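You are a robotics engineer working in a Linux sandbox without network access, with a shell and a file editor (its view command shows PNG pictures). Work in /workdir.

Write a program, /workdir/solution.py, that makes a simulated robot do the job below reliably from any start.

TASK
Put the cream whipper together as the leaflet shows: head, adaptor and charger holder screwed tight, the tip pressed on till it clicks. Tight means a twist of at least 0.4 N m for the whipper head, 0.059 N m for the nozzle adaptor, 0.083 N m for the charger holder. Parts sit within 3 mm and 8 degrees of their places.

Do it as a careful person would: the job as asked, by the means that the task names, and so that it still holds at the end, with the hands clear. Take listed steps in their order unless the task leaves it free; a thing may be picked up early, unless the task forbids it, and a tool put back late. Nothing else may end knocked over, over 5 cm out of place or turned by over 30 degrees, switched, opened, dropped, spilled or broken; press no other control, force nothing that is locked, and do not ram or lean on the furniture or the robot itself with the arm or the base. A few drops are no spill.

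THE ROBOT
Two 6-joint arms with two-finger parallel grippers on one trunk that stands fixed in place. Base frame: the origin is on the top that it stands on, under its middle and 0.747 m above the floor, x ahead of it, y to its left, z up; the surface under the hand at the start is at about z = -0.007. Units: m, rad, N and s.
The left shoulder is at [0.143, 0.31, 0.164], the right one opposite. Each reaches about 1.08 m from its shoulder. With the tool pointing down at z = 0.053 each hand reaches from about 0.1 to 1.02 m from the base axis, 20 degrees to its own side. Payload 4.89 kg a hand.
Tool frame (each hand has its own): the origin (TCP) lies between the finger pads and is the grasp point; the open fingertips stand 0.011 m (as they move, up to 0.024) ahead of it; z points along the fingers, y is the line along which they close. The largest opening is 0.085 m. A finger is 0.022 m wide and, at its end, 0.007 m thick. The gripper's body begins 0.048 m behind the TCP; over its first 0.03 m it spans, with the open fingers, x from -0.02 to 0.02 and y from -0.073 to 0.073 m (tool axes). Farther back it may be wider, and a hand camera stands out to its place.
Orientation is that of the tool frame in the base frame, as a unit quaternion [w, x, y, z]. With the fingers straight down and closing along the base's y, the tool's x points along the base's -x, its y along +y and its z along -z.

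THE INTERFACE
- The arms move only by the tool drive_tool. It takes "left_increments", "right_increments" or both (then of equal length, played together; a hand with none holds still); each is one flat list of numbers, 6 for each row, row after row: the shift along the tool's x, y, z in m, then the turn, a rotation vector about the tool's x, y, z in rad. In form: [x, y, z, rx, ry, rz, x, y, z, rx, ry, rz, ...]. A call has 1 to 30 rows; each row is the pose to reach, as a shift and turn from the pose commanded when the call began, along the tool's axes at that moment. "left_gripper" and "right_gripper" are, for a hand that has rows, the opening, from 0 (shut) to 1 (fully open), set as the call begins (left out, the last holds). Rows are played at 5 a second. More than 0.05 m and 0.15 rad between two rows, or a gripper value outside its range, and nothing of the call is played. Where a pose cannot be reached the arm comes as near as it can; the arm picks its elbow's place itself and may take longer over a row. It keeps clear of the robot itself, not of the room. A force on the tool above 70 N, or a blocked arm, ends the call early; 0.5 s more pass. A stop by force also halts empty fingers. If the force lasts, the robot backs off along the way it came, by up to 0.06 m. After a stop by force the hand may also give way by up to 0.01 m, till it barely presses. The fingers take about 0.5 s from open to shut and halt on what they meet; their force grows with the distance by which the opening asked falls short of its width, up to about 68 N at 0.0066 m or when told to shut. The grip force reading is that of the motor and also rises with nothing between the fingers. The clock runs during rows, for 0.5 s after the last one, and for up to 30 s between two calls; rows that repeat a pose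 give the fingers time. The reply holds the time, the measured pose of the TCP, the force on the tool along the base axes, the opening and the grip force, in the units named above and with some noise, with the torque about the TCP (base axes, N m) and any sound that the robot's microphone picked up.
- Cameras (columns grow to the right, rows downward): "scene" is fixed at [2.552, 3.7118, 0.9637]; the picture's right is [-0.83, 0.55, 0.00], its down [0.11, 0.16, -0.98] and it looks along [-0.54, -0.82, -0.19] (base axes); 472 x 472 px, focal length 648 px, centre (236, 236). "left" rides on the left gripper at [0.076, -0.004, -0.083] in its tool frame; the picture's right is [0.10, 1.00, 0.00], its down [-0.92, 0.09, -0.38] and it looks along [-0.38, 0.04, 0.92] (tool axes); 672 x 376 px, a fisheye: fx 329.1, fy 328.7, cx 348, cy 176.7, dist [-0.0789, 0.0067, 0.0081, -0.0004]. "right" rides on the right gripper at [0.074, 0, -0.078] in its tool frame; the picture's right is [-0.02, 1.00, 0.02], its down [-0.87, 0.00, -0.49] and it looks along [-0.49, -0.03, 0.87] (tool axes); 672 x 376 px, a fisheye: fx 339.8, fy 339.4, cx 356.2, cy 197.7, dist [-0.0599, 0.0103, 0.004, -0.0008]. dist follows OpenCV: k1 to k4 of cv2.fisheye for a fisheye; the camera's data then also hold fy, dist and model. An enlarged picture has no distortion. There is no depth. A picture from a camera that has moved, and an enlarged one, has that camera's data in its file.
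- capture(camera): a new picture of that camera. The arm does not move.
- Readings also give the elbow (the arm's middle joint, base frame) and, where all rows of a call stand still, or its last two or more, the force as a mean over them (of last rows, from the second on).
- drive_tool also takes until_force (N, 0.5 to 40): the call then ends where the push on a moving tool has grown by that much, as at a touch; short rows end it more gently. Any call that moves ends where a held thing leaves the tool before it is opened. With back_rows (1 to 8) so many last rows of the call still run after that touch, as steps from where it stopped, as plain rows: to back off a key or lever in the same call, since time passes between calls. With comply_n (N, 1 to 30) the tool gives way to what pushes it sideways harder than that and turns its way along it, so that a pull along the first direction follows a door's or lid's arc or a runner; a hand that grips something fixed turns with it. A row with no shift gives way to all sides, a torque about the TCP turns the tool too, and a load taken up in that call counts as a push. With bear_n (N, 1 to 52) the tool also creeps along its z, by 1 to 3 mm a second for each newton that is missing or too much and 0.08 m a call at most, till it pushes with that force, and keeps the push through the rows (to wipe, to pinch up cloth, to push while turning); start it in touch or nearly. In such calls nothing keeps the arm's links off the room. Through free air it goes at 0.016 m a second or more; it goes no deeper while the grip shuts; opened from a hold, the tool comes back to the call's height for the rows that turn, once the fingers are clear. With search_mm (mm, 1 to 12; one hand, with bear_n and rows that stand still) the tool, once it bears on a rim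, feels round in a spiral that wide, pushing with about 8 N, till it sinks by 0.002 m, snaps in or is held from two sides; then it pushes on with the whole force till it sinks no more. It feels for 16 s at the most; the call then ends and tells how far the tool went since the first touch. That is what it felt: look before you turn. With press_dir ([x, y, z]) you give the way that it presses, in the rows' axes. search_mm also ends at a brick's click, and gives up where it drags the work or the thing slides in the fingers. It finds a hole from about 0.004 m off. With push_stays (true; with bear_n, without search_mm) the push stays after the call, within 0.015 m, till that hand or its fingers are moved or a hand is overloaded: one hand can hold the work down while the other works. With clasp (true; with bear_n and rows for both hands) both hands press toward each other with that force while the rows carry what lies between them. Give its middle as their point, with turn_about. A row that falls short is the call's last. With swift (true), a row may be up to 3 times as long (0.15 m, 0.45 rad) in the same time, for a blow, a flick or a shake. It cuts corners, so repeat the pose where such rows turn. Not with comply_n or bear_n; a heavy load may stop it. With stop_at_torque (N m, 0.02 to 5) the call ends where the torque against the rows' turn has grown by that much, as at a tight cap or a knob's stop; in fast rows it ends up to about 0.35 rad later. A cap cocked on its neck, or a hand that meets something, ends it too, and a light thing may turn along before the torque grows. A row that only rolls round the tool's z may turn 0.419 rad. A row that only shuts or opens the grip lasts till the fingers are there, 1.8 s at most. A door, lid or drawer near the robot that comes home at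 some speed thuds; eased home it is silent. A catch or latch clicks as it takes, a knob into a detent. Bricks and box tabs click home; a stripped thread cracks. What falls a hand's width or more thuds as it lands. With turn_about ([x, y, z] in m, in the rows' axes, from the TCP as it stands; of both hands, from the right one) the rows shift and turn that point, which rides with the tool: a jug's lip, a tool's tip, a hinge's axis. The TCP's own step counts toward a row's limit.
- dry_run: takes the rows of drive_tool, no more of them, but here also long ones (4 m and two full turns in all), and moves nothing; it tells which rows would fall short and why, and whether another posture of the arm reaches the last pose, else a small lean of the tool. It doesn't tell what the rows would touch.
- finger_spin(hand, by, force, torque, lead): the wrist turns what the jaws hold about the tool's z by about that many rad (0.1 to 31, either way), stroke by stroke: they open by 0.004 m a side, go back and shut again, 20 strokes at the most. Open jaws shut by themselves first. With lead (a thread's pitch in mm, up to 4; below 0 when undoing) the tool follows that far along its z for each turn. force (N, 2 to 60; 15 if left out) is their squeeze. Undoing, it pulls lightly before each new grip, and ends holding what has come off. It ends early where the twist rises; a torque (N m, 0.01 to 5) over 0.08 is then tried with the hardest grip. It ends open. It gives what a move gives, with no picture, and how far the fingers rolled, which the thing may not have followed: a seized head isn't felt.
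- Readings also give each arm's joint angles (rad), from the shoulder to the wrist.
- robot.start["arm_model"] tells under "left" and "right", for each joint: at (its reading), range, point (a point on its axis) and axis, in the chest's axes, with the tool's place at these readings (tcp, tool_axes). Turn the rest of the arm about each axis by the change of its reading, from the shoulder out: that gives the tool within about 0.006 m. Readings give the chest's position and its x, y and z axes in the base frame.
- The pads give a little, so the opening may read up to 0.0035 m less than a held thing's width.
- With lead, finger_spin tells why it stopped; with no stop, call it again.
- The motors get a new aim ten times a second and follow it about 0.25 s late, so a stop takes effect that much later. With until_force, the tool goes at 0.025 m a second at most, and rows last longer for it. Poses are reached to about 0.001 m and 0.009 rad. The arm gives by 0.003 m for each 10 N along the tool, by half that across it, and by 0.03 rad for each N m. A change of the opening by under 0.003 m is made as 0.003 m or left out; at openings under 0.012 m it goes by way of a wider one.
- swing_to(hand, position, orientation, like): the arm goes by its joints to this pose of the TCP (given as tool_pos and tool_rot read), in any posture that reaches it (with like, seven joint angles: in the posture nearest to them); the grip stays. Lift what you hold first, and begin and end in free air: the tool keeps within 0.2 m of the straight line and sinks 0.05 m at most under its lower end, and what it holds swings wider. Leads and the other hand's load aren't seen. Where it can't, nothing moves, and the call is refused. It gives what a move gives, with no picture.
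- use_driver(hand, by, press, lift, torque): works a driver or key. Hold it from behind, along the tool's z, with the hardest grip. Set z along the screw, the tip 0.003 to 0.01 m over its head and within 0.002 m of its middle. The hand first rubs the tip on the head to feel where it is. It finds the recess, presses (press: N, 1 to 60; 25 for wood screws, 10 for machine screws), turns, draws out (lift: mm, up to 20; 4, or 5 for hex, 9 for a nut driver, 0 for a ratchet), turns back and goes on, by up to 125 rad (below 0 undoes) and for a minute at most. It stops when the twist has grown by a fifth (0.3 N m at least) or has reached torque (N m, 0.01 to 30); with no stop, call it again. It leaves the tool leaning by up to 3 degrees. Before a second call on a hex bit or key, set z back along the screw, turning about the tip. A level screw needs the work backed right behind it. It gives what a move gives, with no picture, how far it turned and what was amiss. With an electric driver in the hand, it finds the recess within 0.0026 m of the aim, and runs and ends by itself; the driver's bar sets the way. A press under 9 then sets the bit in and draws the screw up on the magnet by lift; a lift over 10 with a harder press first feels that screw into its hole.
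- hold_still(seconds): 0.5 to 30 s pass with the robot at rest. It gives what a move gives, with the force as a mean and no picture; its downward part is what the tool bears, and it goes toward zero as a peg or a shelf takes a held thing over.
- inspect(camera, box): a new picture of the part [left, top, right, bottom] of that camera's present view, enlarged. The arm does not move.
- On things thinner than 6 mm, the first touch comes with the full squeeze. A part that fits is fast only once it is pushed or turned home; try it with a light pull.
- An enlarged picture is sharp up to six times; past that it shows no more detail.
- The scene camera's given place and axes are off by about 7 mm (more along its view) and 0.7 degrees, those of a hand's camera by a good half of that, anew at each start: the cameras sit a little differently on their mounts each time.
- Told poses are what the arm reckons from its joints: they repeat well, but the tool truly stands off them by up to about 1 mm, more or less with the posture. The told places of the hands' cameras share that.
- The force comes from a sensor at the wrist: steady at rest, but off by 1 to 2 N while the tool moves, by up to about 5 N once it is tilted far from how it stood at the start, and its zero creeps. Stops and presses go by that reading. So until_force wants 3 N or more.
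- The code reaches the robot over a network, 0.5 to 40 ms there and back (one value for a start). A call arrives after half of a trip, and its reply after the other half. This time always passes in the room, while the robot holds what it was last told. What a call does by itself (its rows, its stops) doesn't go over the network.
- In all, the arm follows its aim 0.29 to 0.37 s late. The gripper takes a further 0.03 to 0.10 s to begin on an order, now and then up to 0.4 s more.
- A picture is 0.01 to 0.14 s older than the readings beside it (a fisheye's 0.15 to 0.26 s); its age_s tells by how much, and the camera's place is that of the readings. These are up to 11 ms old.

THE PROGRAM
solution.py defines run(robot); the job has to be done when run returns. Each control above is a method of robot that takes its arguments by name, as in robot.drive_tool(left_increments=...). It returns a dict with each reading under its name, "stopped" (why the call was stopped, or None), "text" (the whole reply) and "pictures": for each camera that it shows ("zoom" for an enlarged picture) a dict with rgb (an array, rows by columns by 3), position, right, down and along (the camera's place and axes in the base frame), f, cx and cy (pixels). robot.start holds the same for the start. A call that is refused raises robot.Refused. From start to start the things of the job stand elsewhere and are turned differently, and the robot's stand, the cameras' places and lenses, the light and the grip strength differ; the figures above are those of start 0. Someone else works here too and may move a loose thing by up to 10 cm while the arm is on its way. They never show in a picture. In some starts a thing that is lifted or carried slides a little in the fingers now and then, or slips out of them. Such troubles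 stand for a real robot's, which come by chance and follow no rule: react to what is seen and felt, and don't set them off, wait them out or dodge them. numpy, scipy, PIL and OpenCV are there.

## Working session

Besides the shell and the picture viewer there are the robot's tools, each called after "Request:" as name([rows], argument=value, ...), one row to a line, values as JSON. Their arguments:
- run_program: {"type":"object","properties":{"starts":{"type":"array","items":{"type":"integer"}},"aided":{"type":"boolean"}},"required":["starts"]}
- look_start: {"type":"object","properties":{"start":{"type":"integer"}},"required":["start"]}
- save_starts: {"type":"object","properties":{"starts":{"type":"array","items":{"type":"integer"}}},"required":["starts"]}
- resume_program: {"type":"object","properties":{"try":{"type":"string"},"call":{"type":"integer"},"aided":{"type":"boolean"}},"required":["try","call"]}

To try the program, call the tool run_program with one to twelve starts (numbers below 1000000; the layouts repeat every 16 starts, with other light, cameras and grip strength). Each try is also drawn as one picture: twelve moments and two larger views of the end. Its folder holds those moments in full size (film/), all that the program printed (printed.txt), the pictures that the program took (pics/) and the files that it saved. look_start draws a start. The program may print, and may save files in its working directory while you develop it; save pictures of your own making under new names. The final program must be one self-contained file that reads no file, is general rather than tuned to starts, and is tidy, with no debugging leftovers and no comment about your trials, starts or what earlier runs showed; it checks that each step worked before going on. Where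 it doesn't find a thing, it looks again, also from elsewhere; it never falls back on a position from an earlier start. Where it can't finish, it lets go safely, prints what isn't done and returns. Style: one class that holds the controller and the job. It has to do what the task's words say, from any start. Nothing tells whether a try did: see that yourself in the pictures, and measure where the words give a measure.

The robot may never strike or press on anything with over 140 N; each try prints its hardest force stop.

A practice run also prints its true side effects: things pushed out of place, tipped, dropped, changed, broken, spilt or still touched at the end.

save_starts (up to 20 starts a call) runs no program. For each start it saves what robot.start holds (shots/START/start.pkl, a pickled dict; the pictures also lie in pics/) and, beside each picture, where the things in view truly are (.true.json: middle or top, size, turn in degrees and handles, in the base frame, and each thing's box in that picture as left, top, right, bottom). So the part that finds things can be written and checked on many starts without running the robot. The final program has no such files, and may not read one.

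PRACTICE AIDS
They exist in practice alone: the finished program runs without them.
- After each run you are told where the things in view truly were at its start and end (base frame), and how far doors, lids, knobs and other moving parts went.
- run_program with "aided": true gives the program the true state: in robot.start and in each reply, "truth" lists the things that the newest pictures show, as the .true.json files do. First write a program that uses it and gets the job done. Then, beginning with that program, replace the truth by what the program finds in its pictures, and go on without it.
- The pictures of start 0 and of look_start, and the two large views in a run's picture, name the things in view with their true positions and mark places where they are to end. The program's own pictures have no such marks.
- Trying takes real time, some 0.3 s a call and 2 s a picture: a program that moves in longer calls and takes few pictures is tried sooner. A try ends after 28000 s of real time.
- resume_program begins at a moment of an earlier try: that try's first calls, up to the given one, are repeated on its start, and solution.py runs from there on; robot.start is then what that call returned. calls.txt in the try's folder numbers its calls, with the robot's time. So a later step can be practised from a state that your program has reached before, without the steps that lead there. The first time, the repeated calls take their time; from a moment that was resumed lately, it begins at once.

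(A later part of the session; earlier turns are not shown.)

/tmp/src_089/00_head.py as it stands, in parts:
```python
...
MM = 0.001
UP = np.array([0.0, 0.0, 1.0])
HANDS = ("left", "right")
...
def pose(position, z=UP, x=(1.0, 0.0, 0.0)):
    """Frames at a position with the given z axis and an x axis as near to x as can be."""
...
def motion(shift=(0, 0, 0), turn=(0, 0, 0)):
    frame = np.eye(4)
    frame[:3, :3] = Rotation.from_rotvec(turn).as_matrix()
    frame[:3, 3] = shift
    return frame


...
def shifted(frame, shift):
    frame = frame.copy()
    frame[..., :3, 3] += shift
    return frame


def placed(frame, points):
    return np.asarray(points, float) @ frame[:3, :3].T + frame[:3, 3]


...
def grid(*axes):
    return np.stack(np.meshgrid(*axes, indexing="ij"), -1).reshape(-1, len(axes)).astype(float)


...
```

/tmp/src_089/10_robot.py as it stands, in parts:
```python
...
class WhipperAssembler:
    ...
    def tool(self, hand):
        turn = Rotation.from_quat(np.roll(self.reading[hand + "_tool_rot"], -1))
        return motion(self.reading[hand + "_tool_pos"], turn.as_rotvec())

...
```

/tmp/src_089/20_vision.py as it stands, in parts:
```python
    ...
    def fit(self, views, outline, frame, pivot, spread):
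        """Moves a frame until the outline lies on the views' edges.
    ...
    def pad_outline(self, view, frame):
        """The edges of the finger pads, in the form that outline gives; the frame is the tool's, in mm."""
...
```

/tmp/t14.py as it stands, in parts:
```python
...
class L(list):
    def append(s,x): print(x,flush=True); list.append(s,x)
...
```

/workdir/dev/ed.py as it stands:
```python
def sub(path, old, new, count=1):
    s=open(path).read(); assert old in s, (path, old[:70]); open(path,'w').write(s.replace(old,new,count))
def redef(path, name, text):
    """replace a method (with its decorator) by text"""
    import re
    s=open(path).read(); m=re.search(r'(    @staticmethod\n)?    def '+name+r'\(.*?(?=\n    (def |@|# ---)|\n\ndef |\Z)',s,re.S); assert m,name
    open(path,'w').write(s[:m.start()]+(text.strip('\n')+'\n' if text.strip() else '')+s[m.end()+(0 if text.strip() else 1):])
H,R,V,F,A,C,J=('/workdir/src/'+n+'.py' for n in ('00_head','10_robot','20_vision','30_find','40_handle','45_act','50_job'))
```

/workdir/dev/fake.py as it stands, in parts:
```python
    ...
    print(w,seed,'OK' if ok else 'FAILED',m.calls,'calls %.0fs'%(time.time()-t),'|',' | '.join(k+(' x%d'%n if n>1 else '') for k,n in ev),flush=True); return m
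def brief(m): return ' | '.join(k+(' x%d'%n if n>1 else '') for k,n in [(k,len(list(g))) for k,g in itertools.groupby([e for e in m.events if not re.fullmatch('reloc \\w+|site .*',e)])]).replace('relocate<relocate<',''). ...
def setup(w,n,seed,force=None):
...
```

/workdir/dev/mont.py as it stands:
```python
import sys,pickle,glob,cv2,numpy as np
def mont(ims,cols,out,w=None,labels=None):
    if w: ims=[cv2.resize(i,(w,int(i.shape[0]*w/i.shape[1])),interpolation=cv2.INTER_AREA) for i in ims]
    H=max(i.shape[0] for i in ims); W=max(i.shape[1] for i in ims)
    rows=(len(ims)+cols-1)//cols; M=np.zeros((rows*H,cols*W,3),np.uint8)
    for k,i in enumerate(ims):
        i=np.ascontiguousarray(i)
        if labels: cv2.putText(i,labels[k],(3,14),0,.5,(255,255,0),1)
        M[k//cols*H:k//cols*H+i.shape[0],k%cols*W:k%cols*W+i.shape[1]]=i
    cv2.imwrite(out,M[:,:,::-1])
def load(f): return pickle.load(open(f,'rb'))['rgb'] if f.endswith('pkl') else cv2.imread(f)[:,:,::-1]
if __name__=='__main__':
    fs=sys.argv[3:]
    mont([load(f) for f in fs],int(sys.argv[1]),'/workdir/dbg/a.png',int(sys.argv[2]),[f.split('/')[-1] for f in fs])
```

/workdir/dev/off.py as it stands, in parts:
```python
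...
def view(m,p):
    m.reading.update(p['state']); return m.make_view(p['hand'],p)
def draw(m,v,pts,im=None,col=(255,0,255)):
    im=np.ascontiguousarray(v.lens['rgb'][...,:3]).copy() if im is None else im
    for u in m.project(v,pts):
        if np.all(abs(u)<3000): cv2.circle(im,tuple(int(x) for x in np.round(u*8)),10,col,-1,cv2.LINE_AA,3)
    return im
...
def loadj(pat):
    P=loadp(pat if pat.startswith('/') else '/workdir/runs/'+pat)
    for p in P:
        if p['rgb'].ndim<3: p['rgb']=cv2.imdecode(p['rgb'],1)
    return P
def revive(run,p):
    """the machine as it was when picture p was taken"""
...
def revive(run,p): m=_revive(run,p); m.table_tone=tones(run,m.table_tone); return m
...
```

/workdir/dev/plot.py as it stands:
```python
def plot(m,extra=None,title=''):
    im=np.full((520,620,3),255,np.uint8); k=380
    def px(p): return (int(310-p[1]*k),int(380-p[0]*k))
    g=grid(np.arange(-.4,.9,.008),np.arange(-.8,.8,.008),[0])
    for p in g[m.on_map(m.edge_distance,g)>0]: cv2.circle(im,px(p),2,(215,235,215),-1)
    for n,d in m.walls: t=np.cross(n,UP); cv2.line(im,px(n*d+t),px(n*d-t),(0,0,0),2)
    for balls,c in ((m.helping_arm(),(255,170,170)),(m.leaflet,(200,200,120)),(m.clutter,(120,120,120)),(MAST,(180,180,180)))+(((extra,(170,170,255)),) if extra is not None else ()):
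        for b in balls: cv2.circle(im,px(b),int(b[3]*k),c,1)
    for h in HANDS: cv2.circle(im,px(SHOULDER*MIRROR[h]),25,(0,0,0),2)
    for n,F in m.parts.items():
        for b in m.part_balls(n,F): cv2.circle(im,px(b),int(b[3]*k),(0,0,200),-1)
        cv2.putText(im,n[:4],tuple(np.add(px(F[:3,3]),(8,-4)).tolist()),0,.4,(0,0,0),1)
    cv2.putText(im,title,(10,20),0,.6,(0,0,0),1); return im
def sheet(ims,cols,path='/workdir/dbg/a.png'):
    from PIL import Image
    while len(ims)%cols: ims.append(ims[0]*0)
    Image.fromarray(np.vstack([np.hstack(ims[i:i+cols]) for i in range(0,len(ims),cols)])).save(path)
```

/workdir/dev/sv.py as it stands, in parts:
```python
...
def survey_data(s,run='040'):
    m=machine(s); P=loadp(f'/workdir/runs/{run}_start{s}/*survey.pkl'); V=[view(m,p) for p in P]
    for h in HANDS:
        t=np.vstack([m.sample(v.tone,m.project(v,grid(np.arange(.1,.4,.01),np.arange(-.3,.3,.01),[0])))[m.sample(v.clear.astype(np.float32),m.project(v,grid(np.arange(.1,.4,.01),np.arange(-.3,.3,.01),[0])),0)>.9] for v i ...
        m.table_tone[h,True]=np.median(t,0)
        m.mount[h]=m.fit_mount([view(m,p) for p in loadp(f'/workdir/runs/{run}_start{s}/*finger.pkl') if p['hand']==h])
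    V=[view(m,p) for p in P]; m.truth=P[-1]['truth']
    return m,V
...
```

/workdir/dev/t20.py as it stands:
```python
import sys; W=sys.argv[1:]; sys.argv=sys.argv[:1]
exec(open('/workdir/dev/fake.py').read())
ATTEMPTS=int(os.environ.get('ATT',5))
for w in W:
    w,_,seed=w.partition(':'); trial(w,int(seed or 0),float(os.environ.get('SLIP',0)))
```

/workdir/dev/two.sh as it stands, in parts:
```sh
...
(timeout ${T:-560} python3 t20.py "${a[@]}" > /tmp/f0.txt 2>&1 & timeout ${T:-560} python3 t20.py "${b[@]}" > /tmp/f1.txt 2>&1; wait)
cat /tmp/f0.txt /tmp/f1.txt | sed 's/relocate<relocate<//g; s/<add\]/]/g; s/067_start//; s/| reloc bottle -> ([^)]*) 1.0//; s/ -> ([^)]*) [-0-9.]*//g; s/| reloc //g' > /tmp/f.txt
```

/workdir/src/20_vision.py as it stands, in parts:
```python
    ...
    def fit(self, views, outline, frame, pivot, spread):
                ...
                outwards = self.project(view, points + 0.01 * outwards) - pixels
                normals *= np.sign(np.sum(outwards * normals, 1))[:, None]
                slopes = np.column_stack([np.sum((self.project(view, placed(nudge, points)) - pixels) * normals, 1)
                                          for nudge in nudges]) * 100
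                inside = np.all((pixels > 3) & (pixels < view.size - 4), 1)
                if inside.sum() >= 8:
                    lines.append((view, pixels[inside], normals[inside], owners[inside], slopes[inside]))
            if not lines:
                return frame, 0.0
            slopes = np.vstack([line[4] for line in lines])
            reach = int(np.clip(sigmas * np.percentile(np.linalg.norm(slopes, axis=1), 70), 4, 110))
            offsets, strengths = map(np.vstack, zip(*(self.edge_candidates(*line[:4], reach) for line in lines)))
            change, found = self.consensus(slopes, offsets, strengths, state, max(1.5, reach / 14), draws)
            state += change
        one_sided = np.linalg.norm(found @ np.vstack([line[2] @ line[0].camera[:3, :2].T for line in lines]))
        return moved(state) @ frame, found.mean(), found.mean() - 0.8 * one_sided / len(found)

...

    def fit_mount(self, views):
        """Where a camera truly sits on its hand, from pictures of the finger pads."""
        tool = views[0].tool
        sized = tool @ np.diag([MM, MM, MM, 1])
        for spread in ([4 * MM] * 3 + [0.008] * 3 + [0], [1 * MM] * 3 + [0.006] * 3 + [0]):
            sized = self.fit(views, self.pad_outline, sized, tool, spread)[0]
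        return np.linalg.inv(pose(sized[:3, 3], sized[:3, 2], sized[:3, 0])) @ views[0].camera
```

```bash
cd /workdir/dev; cat > c1.py <<'E'
exec(open('off.py').read()); exec(open('plot.py').read())
for run in sorted(glob.glob('/workdir/runs/08[589]_*')):
    run=os.path.basename(run); P=[p for p in loadj(run+'/p*calibrate*')]
    m=revive(run,P[-1]); s=run[-3:]
    for h in HANDS:
        V=[view(m,p) for p in P if p['hand']==h][:2]
        d=m.mount[h]@np.linalg.inv(m.told_mount[h])
        q=m.fit(V,m.pad_outline,V[0].tool@np.diag([MM,MM,MM,1]),V[0].tool,[.05*MM]*3+[0]*4)[1]
        s+='  %s %s %s q%.2f'%(h[0],((m.mount[h]-m.told_mount[h])[:3,3]*1e3).round(1),np.degrees(Rotation.from_matrix(d[:3,:3]).as_rotvec()).round(2),q)
    print(s)
run='089_start188'; P=loadj(run+'/p*calibrate*'); m=revive(run,P[-1]); ims=[]
for h in HANDS:
    for v in [view(m,p) for p in P if p['hand']==h][:2]:
        ims.append(cv2.resize(draw(m,v,m.pad_outline(v,v.tool@np.diag([MM,MM,MM,1]))[0]),(480,480)))
sheet(ims,2,'/tmp/a.png')
E
OMP_NUM_THREADS=1 python3 c1.py
```

```text
160  l [-0.7  0.5 -2.6] [ 0.1  -0.16  0.64] q0.83  r [-2.8  4.2  2.6] [-0.16  0.42 -0.09] q0.64
161  l [2.9 1.5 6.6] [0.07 0.24 0.16] q0.84  r [-4.9  2.7  4.4] [ 0.17 -0.03 -0.  ] q0.64
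162  l [ 0.1 -4.5  2.5] [ 0.25 -0.26 -0.04] q0.83  r [2.2 2.6 0. ] [0.31 0.08 0.1 ] q0.61
163  l [-6.3  1.   3.9] [-0.02 -0.01  0.17] q0.83  r [2.5 1.8 0.7] [ 0.   -0.14  0.23] q0.56
167  l [-1.5 -0.7  2.6] [-0.14  0.29 -0.35] q0.86  r [ 0.7  1.7 -1.1] [-0.5   0.25 -0.05] q0.66
169  l [-4.3 -1.9  4.3] [-0.3  -0.09  0.34] q0.85  r [-1.3  0.2  3.3] [-0.24 -0.34  0.03] q0.55
170  l [-0.1  1.9  7.3] [0.21 0.07 0.22] q0.82  r [-4.6 -1.8 -1.8] [ 0.13 -0.34  0.2 ] q0.63
171  l [-0.3 -1.2  2.6] [0.1  0.18 0.08] q0.85  r [-3.1  2.7 -7. ] [ 0.18 -0.23 -0.01] q0.56
172  l [-1.4 -4.1  2.4] [-0.09 -0.24  0.07] q0.80  r [ 0.7  1.4 -2.3] [ 0.09 -0.04 -0.21] q0.65
173  l [-0.1 -2.8 -1.8] [-0.11  0.22  0.25] q0.84  r [-3.1 -1.   6.2] [ 0.17 -0.03  0.1 ] q0.60
174  l [ 0.3  0.1 -3.6] [ 0.26 -0.1  -0.1 ] q0.82  r [-2.8  2.  -1.9] [ 0.06  0.11 -0.14] q0.60
175  l [ 5.8 -0.2 -5.6] [ 0.22  0.32 -0.32] q0.81  r [-4.3  4.5  6. ] [0.09 0.07 0.32] q0.61
176  l [  6.2   0.3 -10.8] [-0.17  0.13 -0.35] q0.83  r [ 1.6  1.4 -3.8] [ 0.13 -0.28 -0.11] q0.60
177  l [ 2.7 -1.6 -1.1] [-0.64 -0.12  0.51] q0.81  r [ 4.5  3.3 -9.8] [0.28 0.21 0.27] q0.61
178  l [ 0.5 -3.1 -2.2] [-0.09  0.09  0.04] q0.83  r [-5.3  3.6  1.6] [-0.29  0.06  0.57] q0.63
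179  l [ 0.  -1.1  2.3] [-0.15 -0.41 -0.39] q0.83  r [ 5.6  0.3 -3.3] [ 0.1  -0.21 -0.15] q0.61
180  l [-4.  -1.9  5.8] [-0.03 -0.58  0.49] q0.81  r [ 8.   3.  -5.3] [-0.04 -0.24  0.11] q0.62
181  l [2.  0.7 2.3] [-0.36  0.03  0.18] q0.84  r [-0.3  2.9  2.5] [ 0.15  0.35 -0.19] q0.60
182  l [ 1.6 -5.7  3.2] [-0.65 -0.12 -0.13] q0.84  r [-0.9 -0.3  8.4] [ 0.26 -0.13  0.08] q0.58
183  l [ 0.2 -4.3 -1.3] [ 0.02 -0.06  0.15] q0.83  r [ 2.1  0.6 -1.4] [ 0.18  0.12 -0.13] q0.61
184  l [ 2.2 -2.   2.9] [ 0.34  0.08 -0.16] q0.81  r [-6.5 -0.1  3.9] [-0.07 -0.1  -0.05] q0.61
185  l [ 3.9  0.6 -2.7] [-0.25 -0.15 -0.08] q0.86  r [ 1.8  1.8 -4.8] [-0.05 -0.04  0.13] q0.64
186  l [-1.3  0.9  4.4] [-0.34  0.36 -0.  ] q0.84  r [-0.8  2.3  1.5] [-0.36  0.27  0.5 ] q0.60
187  l [-1.3 -2.1  7.9] [0.18 0.39 0.21] q0.87  r [-4.3  3.1  3.1] [-0.18  0.18 -0.01] q0.58
188  l [ 1.8  2.6 -3. ] [ 0.34 -0.06  0.3 ] q0.80  r [-4.   2.1 -4.7] [0.35 0.46 0.13] q0.20
189  l [ 7.  -2.8 -3.8] [ 0.19 -0.15 -0.24] q0.87  r [-3.2 -0.1  2.1] [-0.42  0.61 -0.08] q0.57
190  l [-3.7 -0.4  1.8] [-0.22  0.29 -0.2 ] q0.82  r [ 0.6 -2.1 -1. ] [ 0.44 -0.15 -0.14] q0.63
191  l [ 0.6  0.1 -6.8] [ 0.09 -0.    0.31] q0.85  r [0.7 2.6 2.4] [0.32 0.03 0.01] q0.63
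192  l [-2.3 -0.7  1. ] [0.37 0.   0.2 ] q0.77  r [-1.8  0.4  8.9] [ 0.12  0.07 -0.07] q0.59
195  l [-5.7 -1.4  3. ] [ 0.1  -0.02  0.07] q0.85  r [-0.8 -1.5 -3.9] [ 0.1  -0.06 -0.27] q0.64
197  l [ 2.  -3.  -4.1] [-0.11 -0.17 -0.09] q0.82  r [ 3.4  1.8 -4.6] [0.37 0.39 0.09] q0.62
201  l [ 3.  -3.5  0.2] [ 0.01 -0.04 -0.1 ] q0.82  r [-4.8 -3.9  5.2] [ 0.46 -0.11  0.13] q0.62
202  l [  7.5  -0.8 -14.4] [-0.16 -0.21  0.03] q0.83  r [ 1.6  0.8 -3.8] [ 0.28 -0.25  0.18] q0.61
204  l [ 1.9  5.1 -4.2] [-0.02  0.06 -0.03] q0.83  r [-1.3  1.  -1.9] [0.58 0.11 0.41] q0.60
206  l [-0.9 -1.9  3.1] [-0.1  -0.15  0.04] q0.86  r [ 0.2 -1.   7.4] [-0.27  0.01  0.14] q0.56
222  l [-2.2  0.5 -3.2] [-0.11  0.2  -0.2 ] q0.85  r [-1.  -3.5  3.9] [-0.02  0.45 -0.19] q0.65
```

View /tmp/a.png

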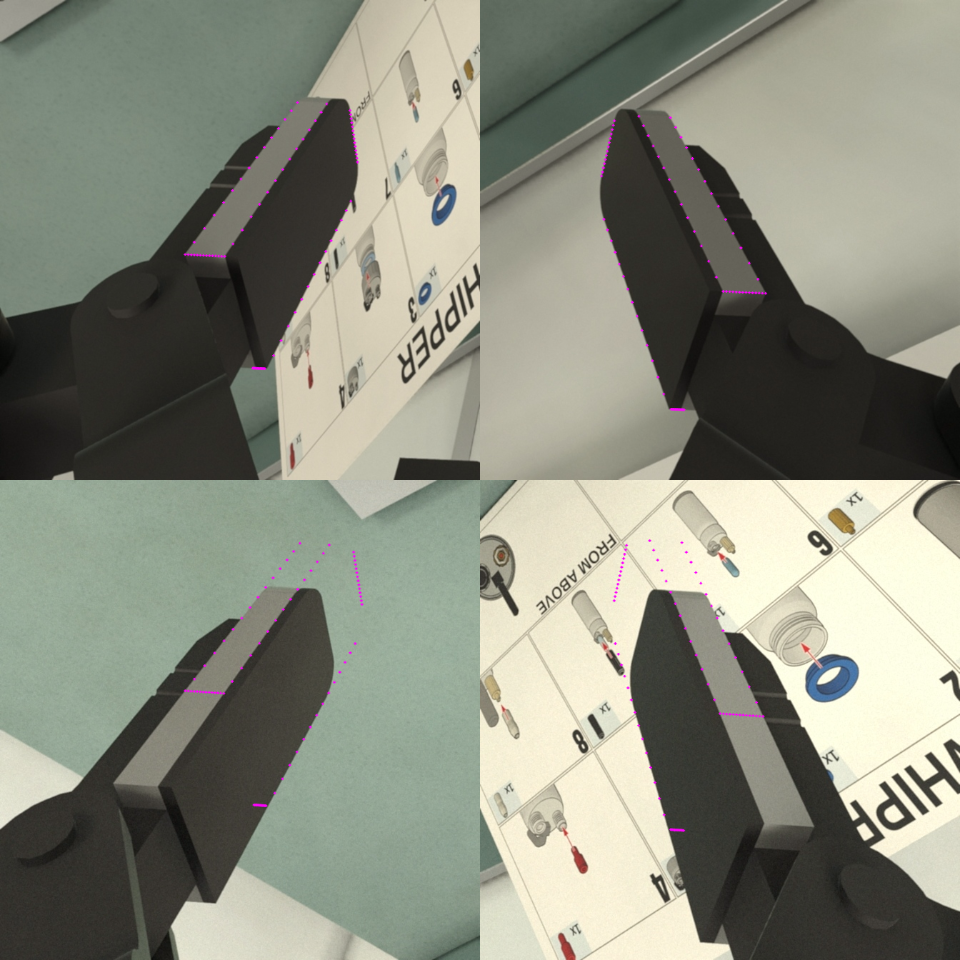

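```bash
cd /workdir/dev; pkill -f t20.py; cat /tmp/f0.txt /tmp/f1.txt > /tmp/rand089.txt; python3 - <<'E'
exec(open('ed.py').read())
redef(V,'fit_mount','''
    def fit_mount(self, views):
        """Where a camera truly sits on its hand, from pictures of the finger pads."""
        tool, fits = views[0].tool, []
        for shift in grid([-6, 6], [0], [-15, -5, 5, 15]):
            sized = tool @ np.diag([MM, MM, MM, 1]) @ motion(shift)
            for spread in ([4 * MM] * 3 + [0.008] * 3 + [0], [1 * MM] * 3 + [0.006] * 3 + [0]):
                sized, quality, _ = self.fit(views, self.pad_outline, sized, tool, spread)
            fits.append((quality, sized))
        quality, sized = max(fits, key=lambda fit: fit[0])
        if quality < 0.45 - self.variety:
            raise RuntimeError("the finger pads can't be made out")
        return np.linalg.inv(pose(sized[:3, 3], sized[:3, 2], sized[:3, 0])) @ views[0].camera
''')
sub(V,"return frame, 0.0\n","return frame, 0.0, 0.0\n")
E
cat > c2.py <<'E'
exec(open('off.py').read())
rng=np.random.default_rng(int(sys.argv[1]))
for run in sorted(glob.glob('/workdir/runs/08[589]_*'))[int(sys.argv[1])::2]:
    run=os.path.basename(run); P=[p for p in loadj(run+'/p*calibrate*')]
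    m=revive(run,P[-1]); s=run[-3:]
    for h in HANDS:
        old=m.mount[h]; out=[]; t=time.time()
        for k in range(4):
            m.mount[h]=m.told_mount[h] if k==0 else shifted(m.told_mount[h],(ref-m.told_mount[h])[:3,3]+ref[:3,:3]@(rng.uniform(-1,1,3)*[8,8,22]*MM))
            try: new=m.fit_mount([view(m,p) for p in [p for p in P if p['hand']==h][:2]])
            except RuntimeError: out.append('X'); continue
            if k==0: ref=new
            e=(old if k==0 else ref)@np.linalg.inv(new); out.append('%.1f/%.1f'%tuple(np.linalg.norm(placed(e,p)-p)*1e3 for p in (UP*.02,UP*.15)))
        s+='  %s %s'%(h[0],' '.join(out))
    print(s,'%.1fs'%((time.time()-t)/4))
E
export OMP_NUM_THREADS=1 OPENBLAS_NUM_THREADS=1; (python3 c2.py 0 > /tmp/c0.txt 2>&1 & python3 c2.py 1 > /tmp/c1.txt 2>&1; wait); cat /tmp/c0.txt /tmp/c1.txt
```

```text
160  l 0.0/0.0 0.0/0.0 0.0/0.0 0.0/0.0  r 0.0/0.0 0.0/0.0 0.0/0.0 0.0/0.0 0.9s
162  l 0.0/0.0 0.0/0.0 0.0/0.0 0.0/0.0  r 0.0/0.0 0.0/0.0 0.0/0.0 0.0/0.0 0.9s
167  l 0.0/0.0 0.0/0.0 0.0/0.0 0.0/0.0  r 0.0/0.0 0.0/0.0 0.0/0.0 0.0/0.0 0.9s
170  l 0.0/0.0 0.0/0.0 0.0/0.0 0.0/0.0  r 0.0/0.0 0.0/0.0 0.0/0.0 0.0/0.0 0.9s
172  l 0.0/0.1 0.0/0.0 0.0/0.0 0.0/0.0  r 0.0/0.0 0.0/0.0 0.0/0.0 0.0/0.0 0.9s
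174  l 0.0/0.0 0.0/0.0 0.0/0.0 0.0/0.0  r 0.0/0.0 0.0/0.0 0.0/0.0 0.0/0.0 0.9s
176  l 0.0/0.0 0.0/0.0 0.0/0.0 0.0/0.0  r 0.0/0.0 0.0/0.0 0.0/0.0 0.0/0.0 0.9s
178  l 0.0/0.0 0.0/0.0 0.0/0.0 0.0/0.0  r 0.0/0.0 0.0/0.0 0.0/0.0 0.0/0.0 0.9s
180  l 0.0/0.0 0.0/0.0 0.0/0.0 0.0/0.0  r 0.0/0.0 0.0/0.0 0.0/0.0 0.0/0.0 0.9s
182  l 0.0/0.0 0.0/0.0 0.0/0.0 0.0/0.0  r 0.0/0.0 0.0/0.0 0.0/0.0 0.0/0.0 0.9s
184  l 0.0/0.0 0.0/0.0 0.0/0.0 0.0/0.0  r 0.0/0.0 0.0/0.0 0.0/0.0 0.0/0.0 0.8s
186  l 0.0/0.0 0.0/0.0 0.0/0.0 0.0/0.0  r 0.0/0.0 0.0/0.0 0.0/0.0 0.0/0.0 0.9s
188  l 0.0/0.0 0.0/0.0 0.0/0.0 0.0/0.0  r 13.3/13.3 0.0/0.0 0.0/0.0 0.0/0.0 0.9s
190  l 0.0/0.0 0.0/0.0 0.0/0.0 0.0/0.0  r 0.0/0.0 0.0/0.0 0.0/0.0 0.0/0.0 0.9s
192  l 0.0/0.0 0.0/0.0 0.0/0.0 0.0/0.0  r 0.0/0.0 0.0/0.0 0.0/0.0 0.0/0.0 0.9s
197  l 0.0/0.0 0.0/0.0 0.0/0.0 0.0/0.0  r 0.0/0.0 0.0/0.0 0.0/0.0 0.0/0.0 0.9s
202  l 0.0/0.0 0.0/0.0 0.0/0.0 0.0/0.0  r 0.0/0.0 0.0/0.0 0.0/0.0 0.0/0.0 0.9s
206  l 0.0/0.0 0.0/0.0 0.0/0.0 0.0/0.0  r 0.0/0.0 0.0/0.0 0.0/0.0 0.0/0.0 0.9s
161  l 0.0/0.0 0.0/0.0 0.0/0.0 0.0/0.0  r 0.0/0.0 0.0/0.0 0.0/0.0 0.0/0.0 0.9s
163  l 0.0/0.0 0.0/0.0 0.0/0.0 0.0/0.0  r 0.0/0.0 0.0/0.0 0.0/0.0 0.0/0.0 0.8s
169  l 0.0/0.0 0.0/0.0 0.0/0.0 0.0/0.0  r 0.0/0.0 0.0/0.0 0.0/0.1 0.0/0.0 0.8s
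171  l 0.0/0.0 0.0/0.0 0.0/0.0 0.0/0.0  r 0.0/0.0 0.0/0.0 0.0/0.0 0.0/0.0 0.9s
173  l 0.0/0.0 0.0/0.0 0.0/0.0 0.0/0.0  r 0.0/0.0 0.0/0.0 0.0/0.0 0.0/0.0 0.9s
175  l 0.0/0.0 0.0/0.0 0.0/0.0 0.0/0.0  r 0.0/0.0 0.0/0.0 0.0/0.0 0.0/0.0 0.9s
177  l 0.0/0.1 0.0/0.0 0.0/0.0 0.0/0.0  r 0.0/0.0 0.0/0.0 0.0/0.0 0.0/0.0 0.9s
179  l 0.0/0.0 0.0/0.0 0.0/0.0 0.0/0.0  r 0.0/0.0 0.0/0.0 0.0/0.0 0.0/0.0 0.9s
181  l 0.0/0.0 0.0/0.0 0.0/0.0 0.0/0.0  r 0.0/0.0 0.0/0.0 0.0/0.0 0.0/0.0 0.8s
183  l 0.0/0.0 0.0/0.0 0.0/0.0 0.0/0.0  r 0.0/0.0 0.0/0.0 0.0/0.0 0.0/0.0 0.9s
185  l 0.0/0.0 0.0/0.0 0.0/0.0 0.0/0.0  r 0.0/0.0 0.0/0.0 0.0/0.0 0.0/0.0 0.9s
187  l 0.0/0.0 0.0/0.0 0.0/0.0 0.0/0.0  r 0.0/0.0 0.0/0.0 0.0/0.0 0.0/0.0 0.9s
189  l 0.0/0.0 0.0/0.0 0.0/0.0 0.0/0.0  r 0.0/0.0 0.0/0.0 0.0/0.0 0.0/0.0 0.9s
191  l 0.0/0.0 0.0/0.0 0.0/0.0 0.0/0.0  r 0.0/0.0 0.0/0.0 0.0/0.0 0.0/0.0 0.9s
195  l 0.0/0.0 0.0/0.0 0.0/0.0 0.0/0.0  r 0.0/0.0 0.0/0.0 0.0/0.0 0.0/0.0 0.9s
201  l 0.0/0.0 0.0/0.0 0.0/0.0 0.0/0.0  r 0.0/0.0 0.0/0.0 0.0/0.0 0.0/0.0 0.9s
204  l 0.0/0.0 0.0/0.0 0.0/0.0 0.0/0.0  r 0.0/0.0 0.0/0.0 0.0/0.0 0.0/0.0 0.9s
222  l 0.0/0.0 0.0/0.0 0.0/0.0 0.0/0.0  r 0.0/0.0 0.0/0.0 0.0/0.0 0.0/0.0 0.9s
```

```bash
cd /workdir; grep -c " OK " /tmp/rand089.txt; grep -v " OK " /tmp/rand089.txt | sed 's/ -> ([^)]*) [-0-9.]*//g; s/relocate<relocate<//g' | cut -c1-420; echo; grep -v "   \. " runs/089_start206/log.txt | sed 's/RuntimeError//; s/array(.*//; s/<persist//' | awk -F'[# ]' '($2>=124 && $2<=335) || ($2>=480 && $2<=567) || /piston/ && $2<100' | cut -c1-140
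```

```text
113
r77 0 FAILED 323 calls 293s | site left (170 -175) 19s [-2.2*1] | reloc bottle | reloc head | !! the right arm found no free way [go<take<bring<add] x3 | !! the piston is nowhere to be seen [locate<start_afresh] | !! the right arm found no free way [go<take<bring<add]
r104 0 FAILED 118 calls 404s | site right (293 -115) 15s [-7.6*1 -2.0*1] | reloc bottle | !! the right arm found no free way [go<steady<bring<add] x2 | !! the left arm found no free way [go<take<bring<add] | site right (292 -107) 36s [-8.4*1 -1.6*1] | !! the left arm found no free way [go<take<bring<add] x2

#65 examine piston (306.7 -293.3 -8.4) x24 [0.33, 0.18, 0.1, 0.15, 0.11, 0.36]  
#125 grip bottle [0.67, 0.67] (-0.2 0.5 -0.5) 0.3deg 
#126 !! SETBACK ('the right arm did not get through') follow<travel<go<put_down<relocate<arrange<add
#154 examine bottle (-225.7 -43.9 -8.4) x0 [0.02, 0.01, 0.02, 0.01, 0.02, 0.02]  
#162 examine bottle (222.5 -171.3 -8.4) x0 [0.04, 0.05, 0.09, 0.08, 0.07, 0.11]  
#171 examine bottle (184.1 -351.7 -8.4) x0 [0.05, 0.03, 0.09, 0.04, 0.08, 0.09]  
#180 examine bottle (44.6 33.7 -8.4) x0 [0.08, 0.04, 0.14, 0.1, 0.09, 0.14]  
#208 examine bottle (218.2 -100.8 -8.4) x0 [0.04, 0.08, 0.06, 0.06, 0.07, 0.08]  
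#216 examine bottle (424.3 -737.5 -8.4) x0 [0.01, 0.02, 0.02, 0.02, 0.01, 0.02]  
#223 examine bottle (881.9 -458.3 -8.4) x0 [0.02, 0.01, 0.01, 0.01, 0.02, 0.02]  
#230 examine bottle (833.3 -572.2 -8.4) x0 [0.02, 0.02, 0.02, 0.02, 0.01, 0.02]  
#258 examine bottle (150.6 -81.0 -8.4) x14 [0.07, 0.1, 0.34, 0.08, 0.16, 0.39]  
#267 examine bottle (133.8 -293.5 -8.4) x14 [0.04, 0.06, 0.07, 0.06, 0.07, 0.07]  
#277 examine bottle (134.5 291.9 -8.4) x14 [0.04, 0.05, 0.09, 0.1, 0.07, 0.11]  
#288 examine bottle (-295.0 -55.0 -8.4) x14 [0.04, 0.02, 0.07, 0.02, 0.05, 0.11]  
#288 SITE True left ('(246.8 83.8 -8.4)', '(153.6 -179.1 23.2)', 
#288 RELOCATE bottle
#288 TAKE left bottle lean -33 to axis 60
#294 sight left bottle [0.56]  
#294 !! SETBACK ('the bottle is no longer where it was') sight<take<relocate<arrange<add
#303 examine bottle (153.4 -111.3 -8.4) x24 [0.07, 0.46, 0.46, 0.23, 0.24, 0.48]  
#303 SITE True left ('(283.9 128.7 -8.4)', '(155.5 -188.6 23.2)', 
#303 RELOCATE bottle
#303 TAKE right bottle lean 33 to axis 60
#309 sight right bottle [0.61] (-1.8 0.9 0.0) 
#316 grip bottle [0.59, 0.59] (-0.5 -0.4 0.2) 0.3deg 
#320 grip bottle [0.62, 0.62] (0.0 -0.1 0.0) 0.1deg 
#333 examine bottle (283.5 129.7 -8.4) x34 [0.48, 0.07, 0.1, 0.11, 0.08, 0.63]  
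#480 TWIST head 0.81 [0.02, 0.27, 0.47, 0.83, 1.25]
#487 measure head [0.42, 0.41, 0.14] (-1.7 0.1 0.0) 
#492 HOME head (-0.3) 
#492 ===== add head True sim 982s real 1360s
#499 measure head [0.33, 0.16, 0.33] (-0.1 0.6 0.0) 
#499 TAKE right piston lean 0 to axis 0
#504 sight right piston [0.01]  
#504 !! SETBACK ('the piston is no longer where it was') sight<take<bring<add
#512 examine piston (305.8 -288.6 -8.4) x0 [0.02, 0.01, 0.03, 0.02, 0.02, 0.03]  
#535 examine piston (377.6 -177.5 -8.4) x22 [0.1, 0.1, 0.31, 0.19, 0.12, 0.35]  
#535 RELOCATE piston
#538 TAKE left piston lean 30 to axis 90
#539 !! SETBACK ('the left arm found no free way') go<take<relocate<bring<add
#542 RELOCATE piston
#542 TAKE left piston lean 30 to axis 90
#550 sight left piston [0.38] (1.1 -0.4 0.0) 
#555 !! SETBACK ('the piston is not between the fingers') grasp<take<relocate<bring<add
#566 examine piston (385.0 -178.8 -8.4) x23 [0.08, 0.08, 0.32, 0.19, 0.1, 0.36]  
#566 SITE True left ('(284.2 130.3 -8.4)', '(284.2 130.3 -8.3)', 
#566 RELOCATE piston
#566 !! SETBACK ('no hand gets at the piston') drag<relocate<bring<add
#567 RELOCATE piston
#567 !! SETBACK ('no hand gets at the piston') drag<relocate<bring<add
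```

```bash
cd /workdir; ls; wc -l src/*.py; ls runs | tail -15
```

```text
__pycache__
dbg
dev
pics
runs
shots
solution.py
src
start0
   159 src/00_head.py
   441 src/10_robot.py
   282 src/20_vision.py
   347 src/30_find.py
   324 src/40_handle.py
   378 src/45_act.py
   169 src/50_job.py
  2100 total
088_start186
088_start187
089_start188
089_start189
089_start190
089_start191
089_start192
089_start195
089_start197
089_start201
089_start202
089_start204
089_start206
089_start222
cmp
```

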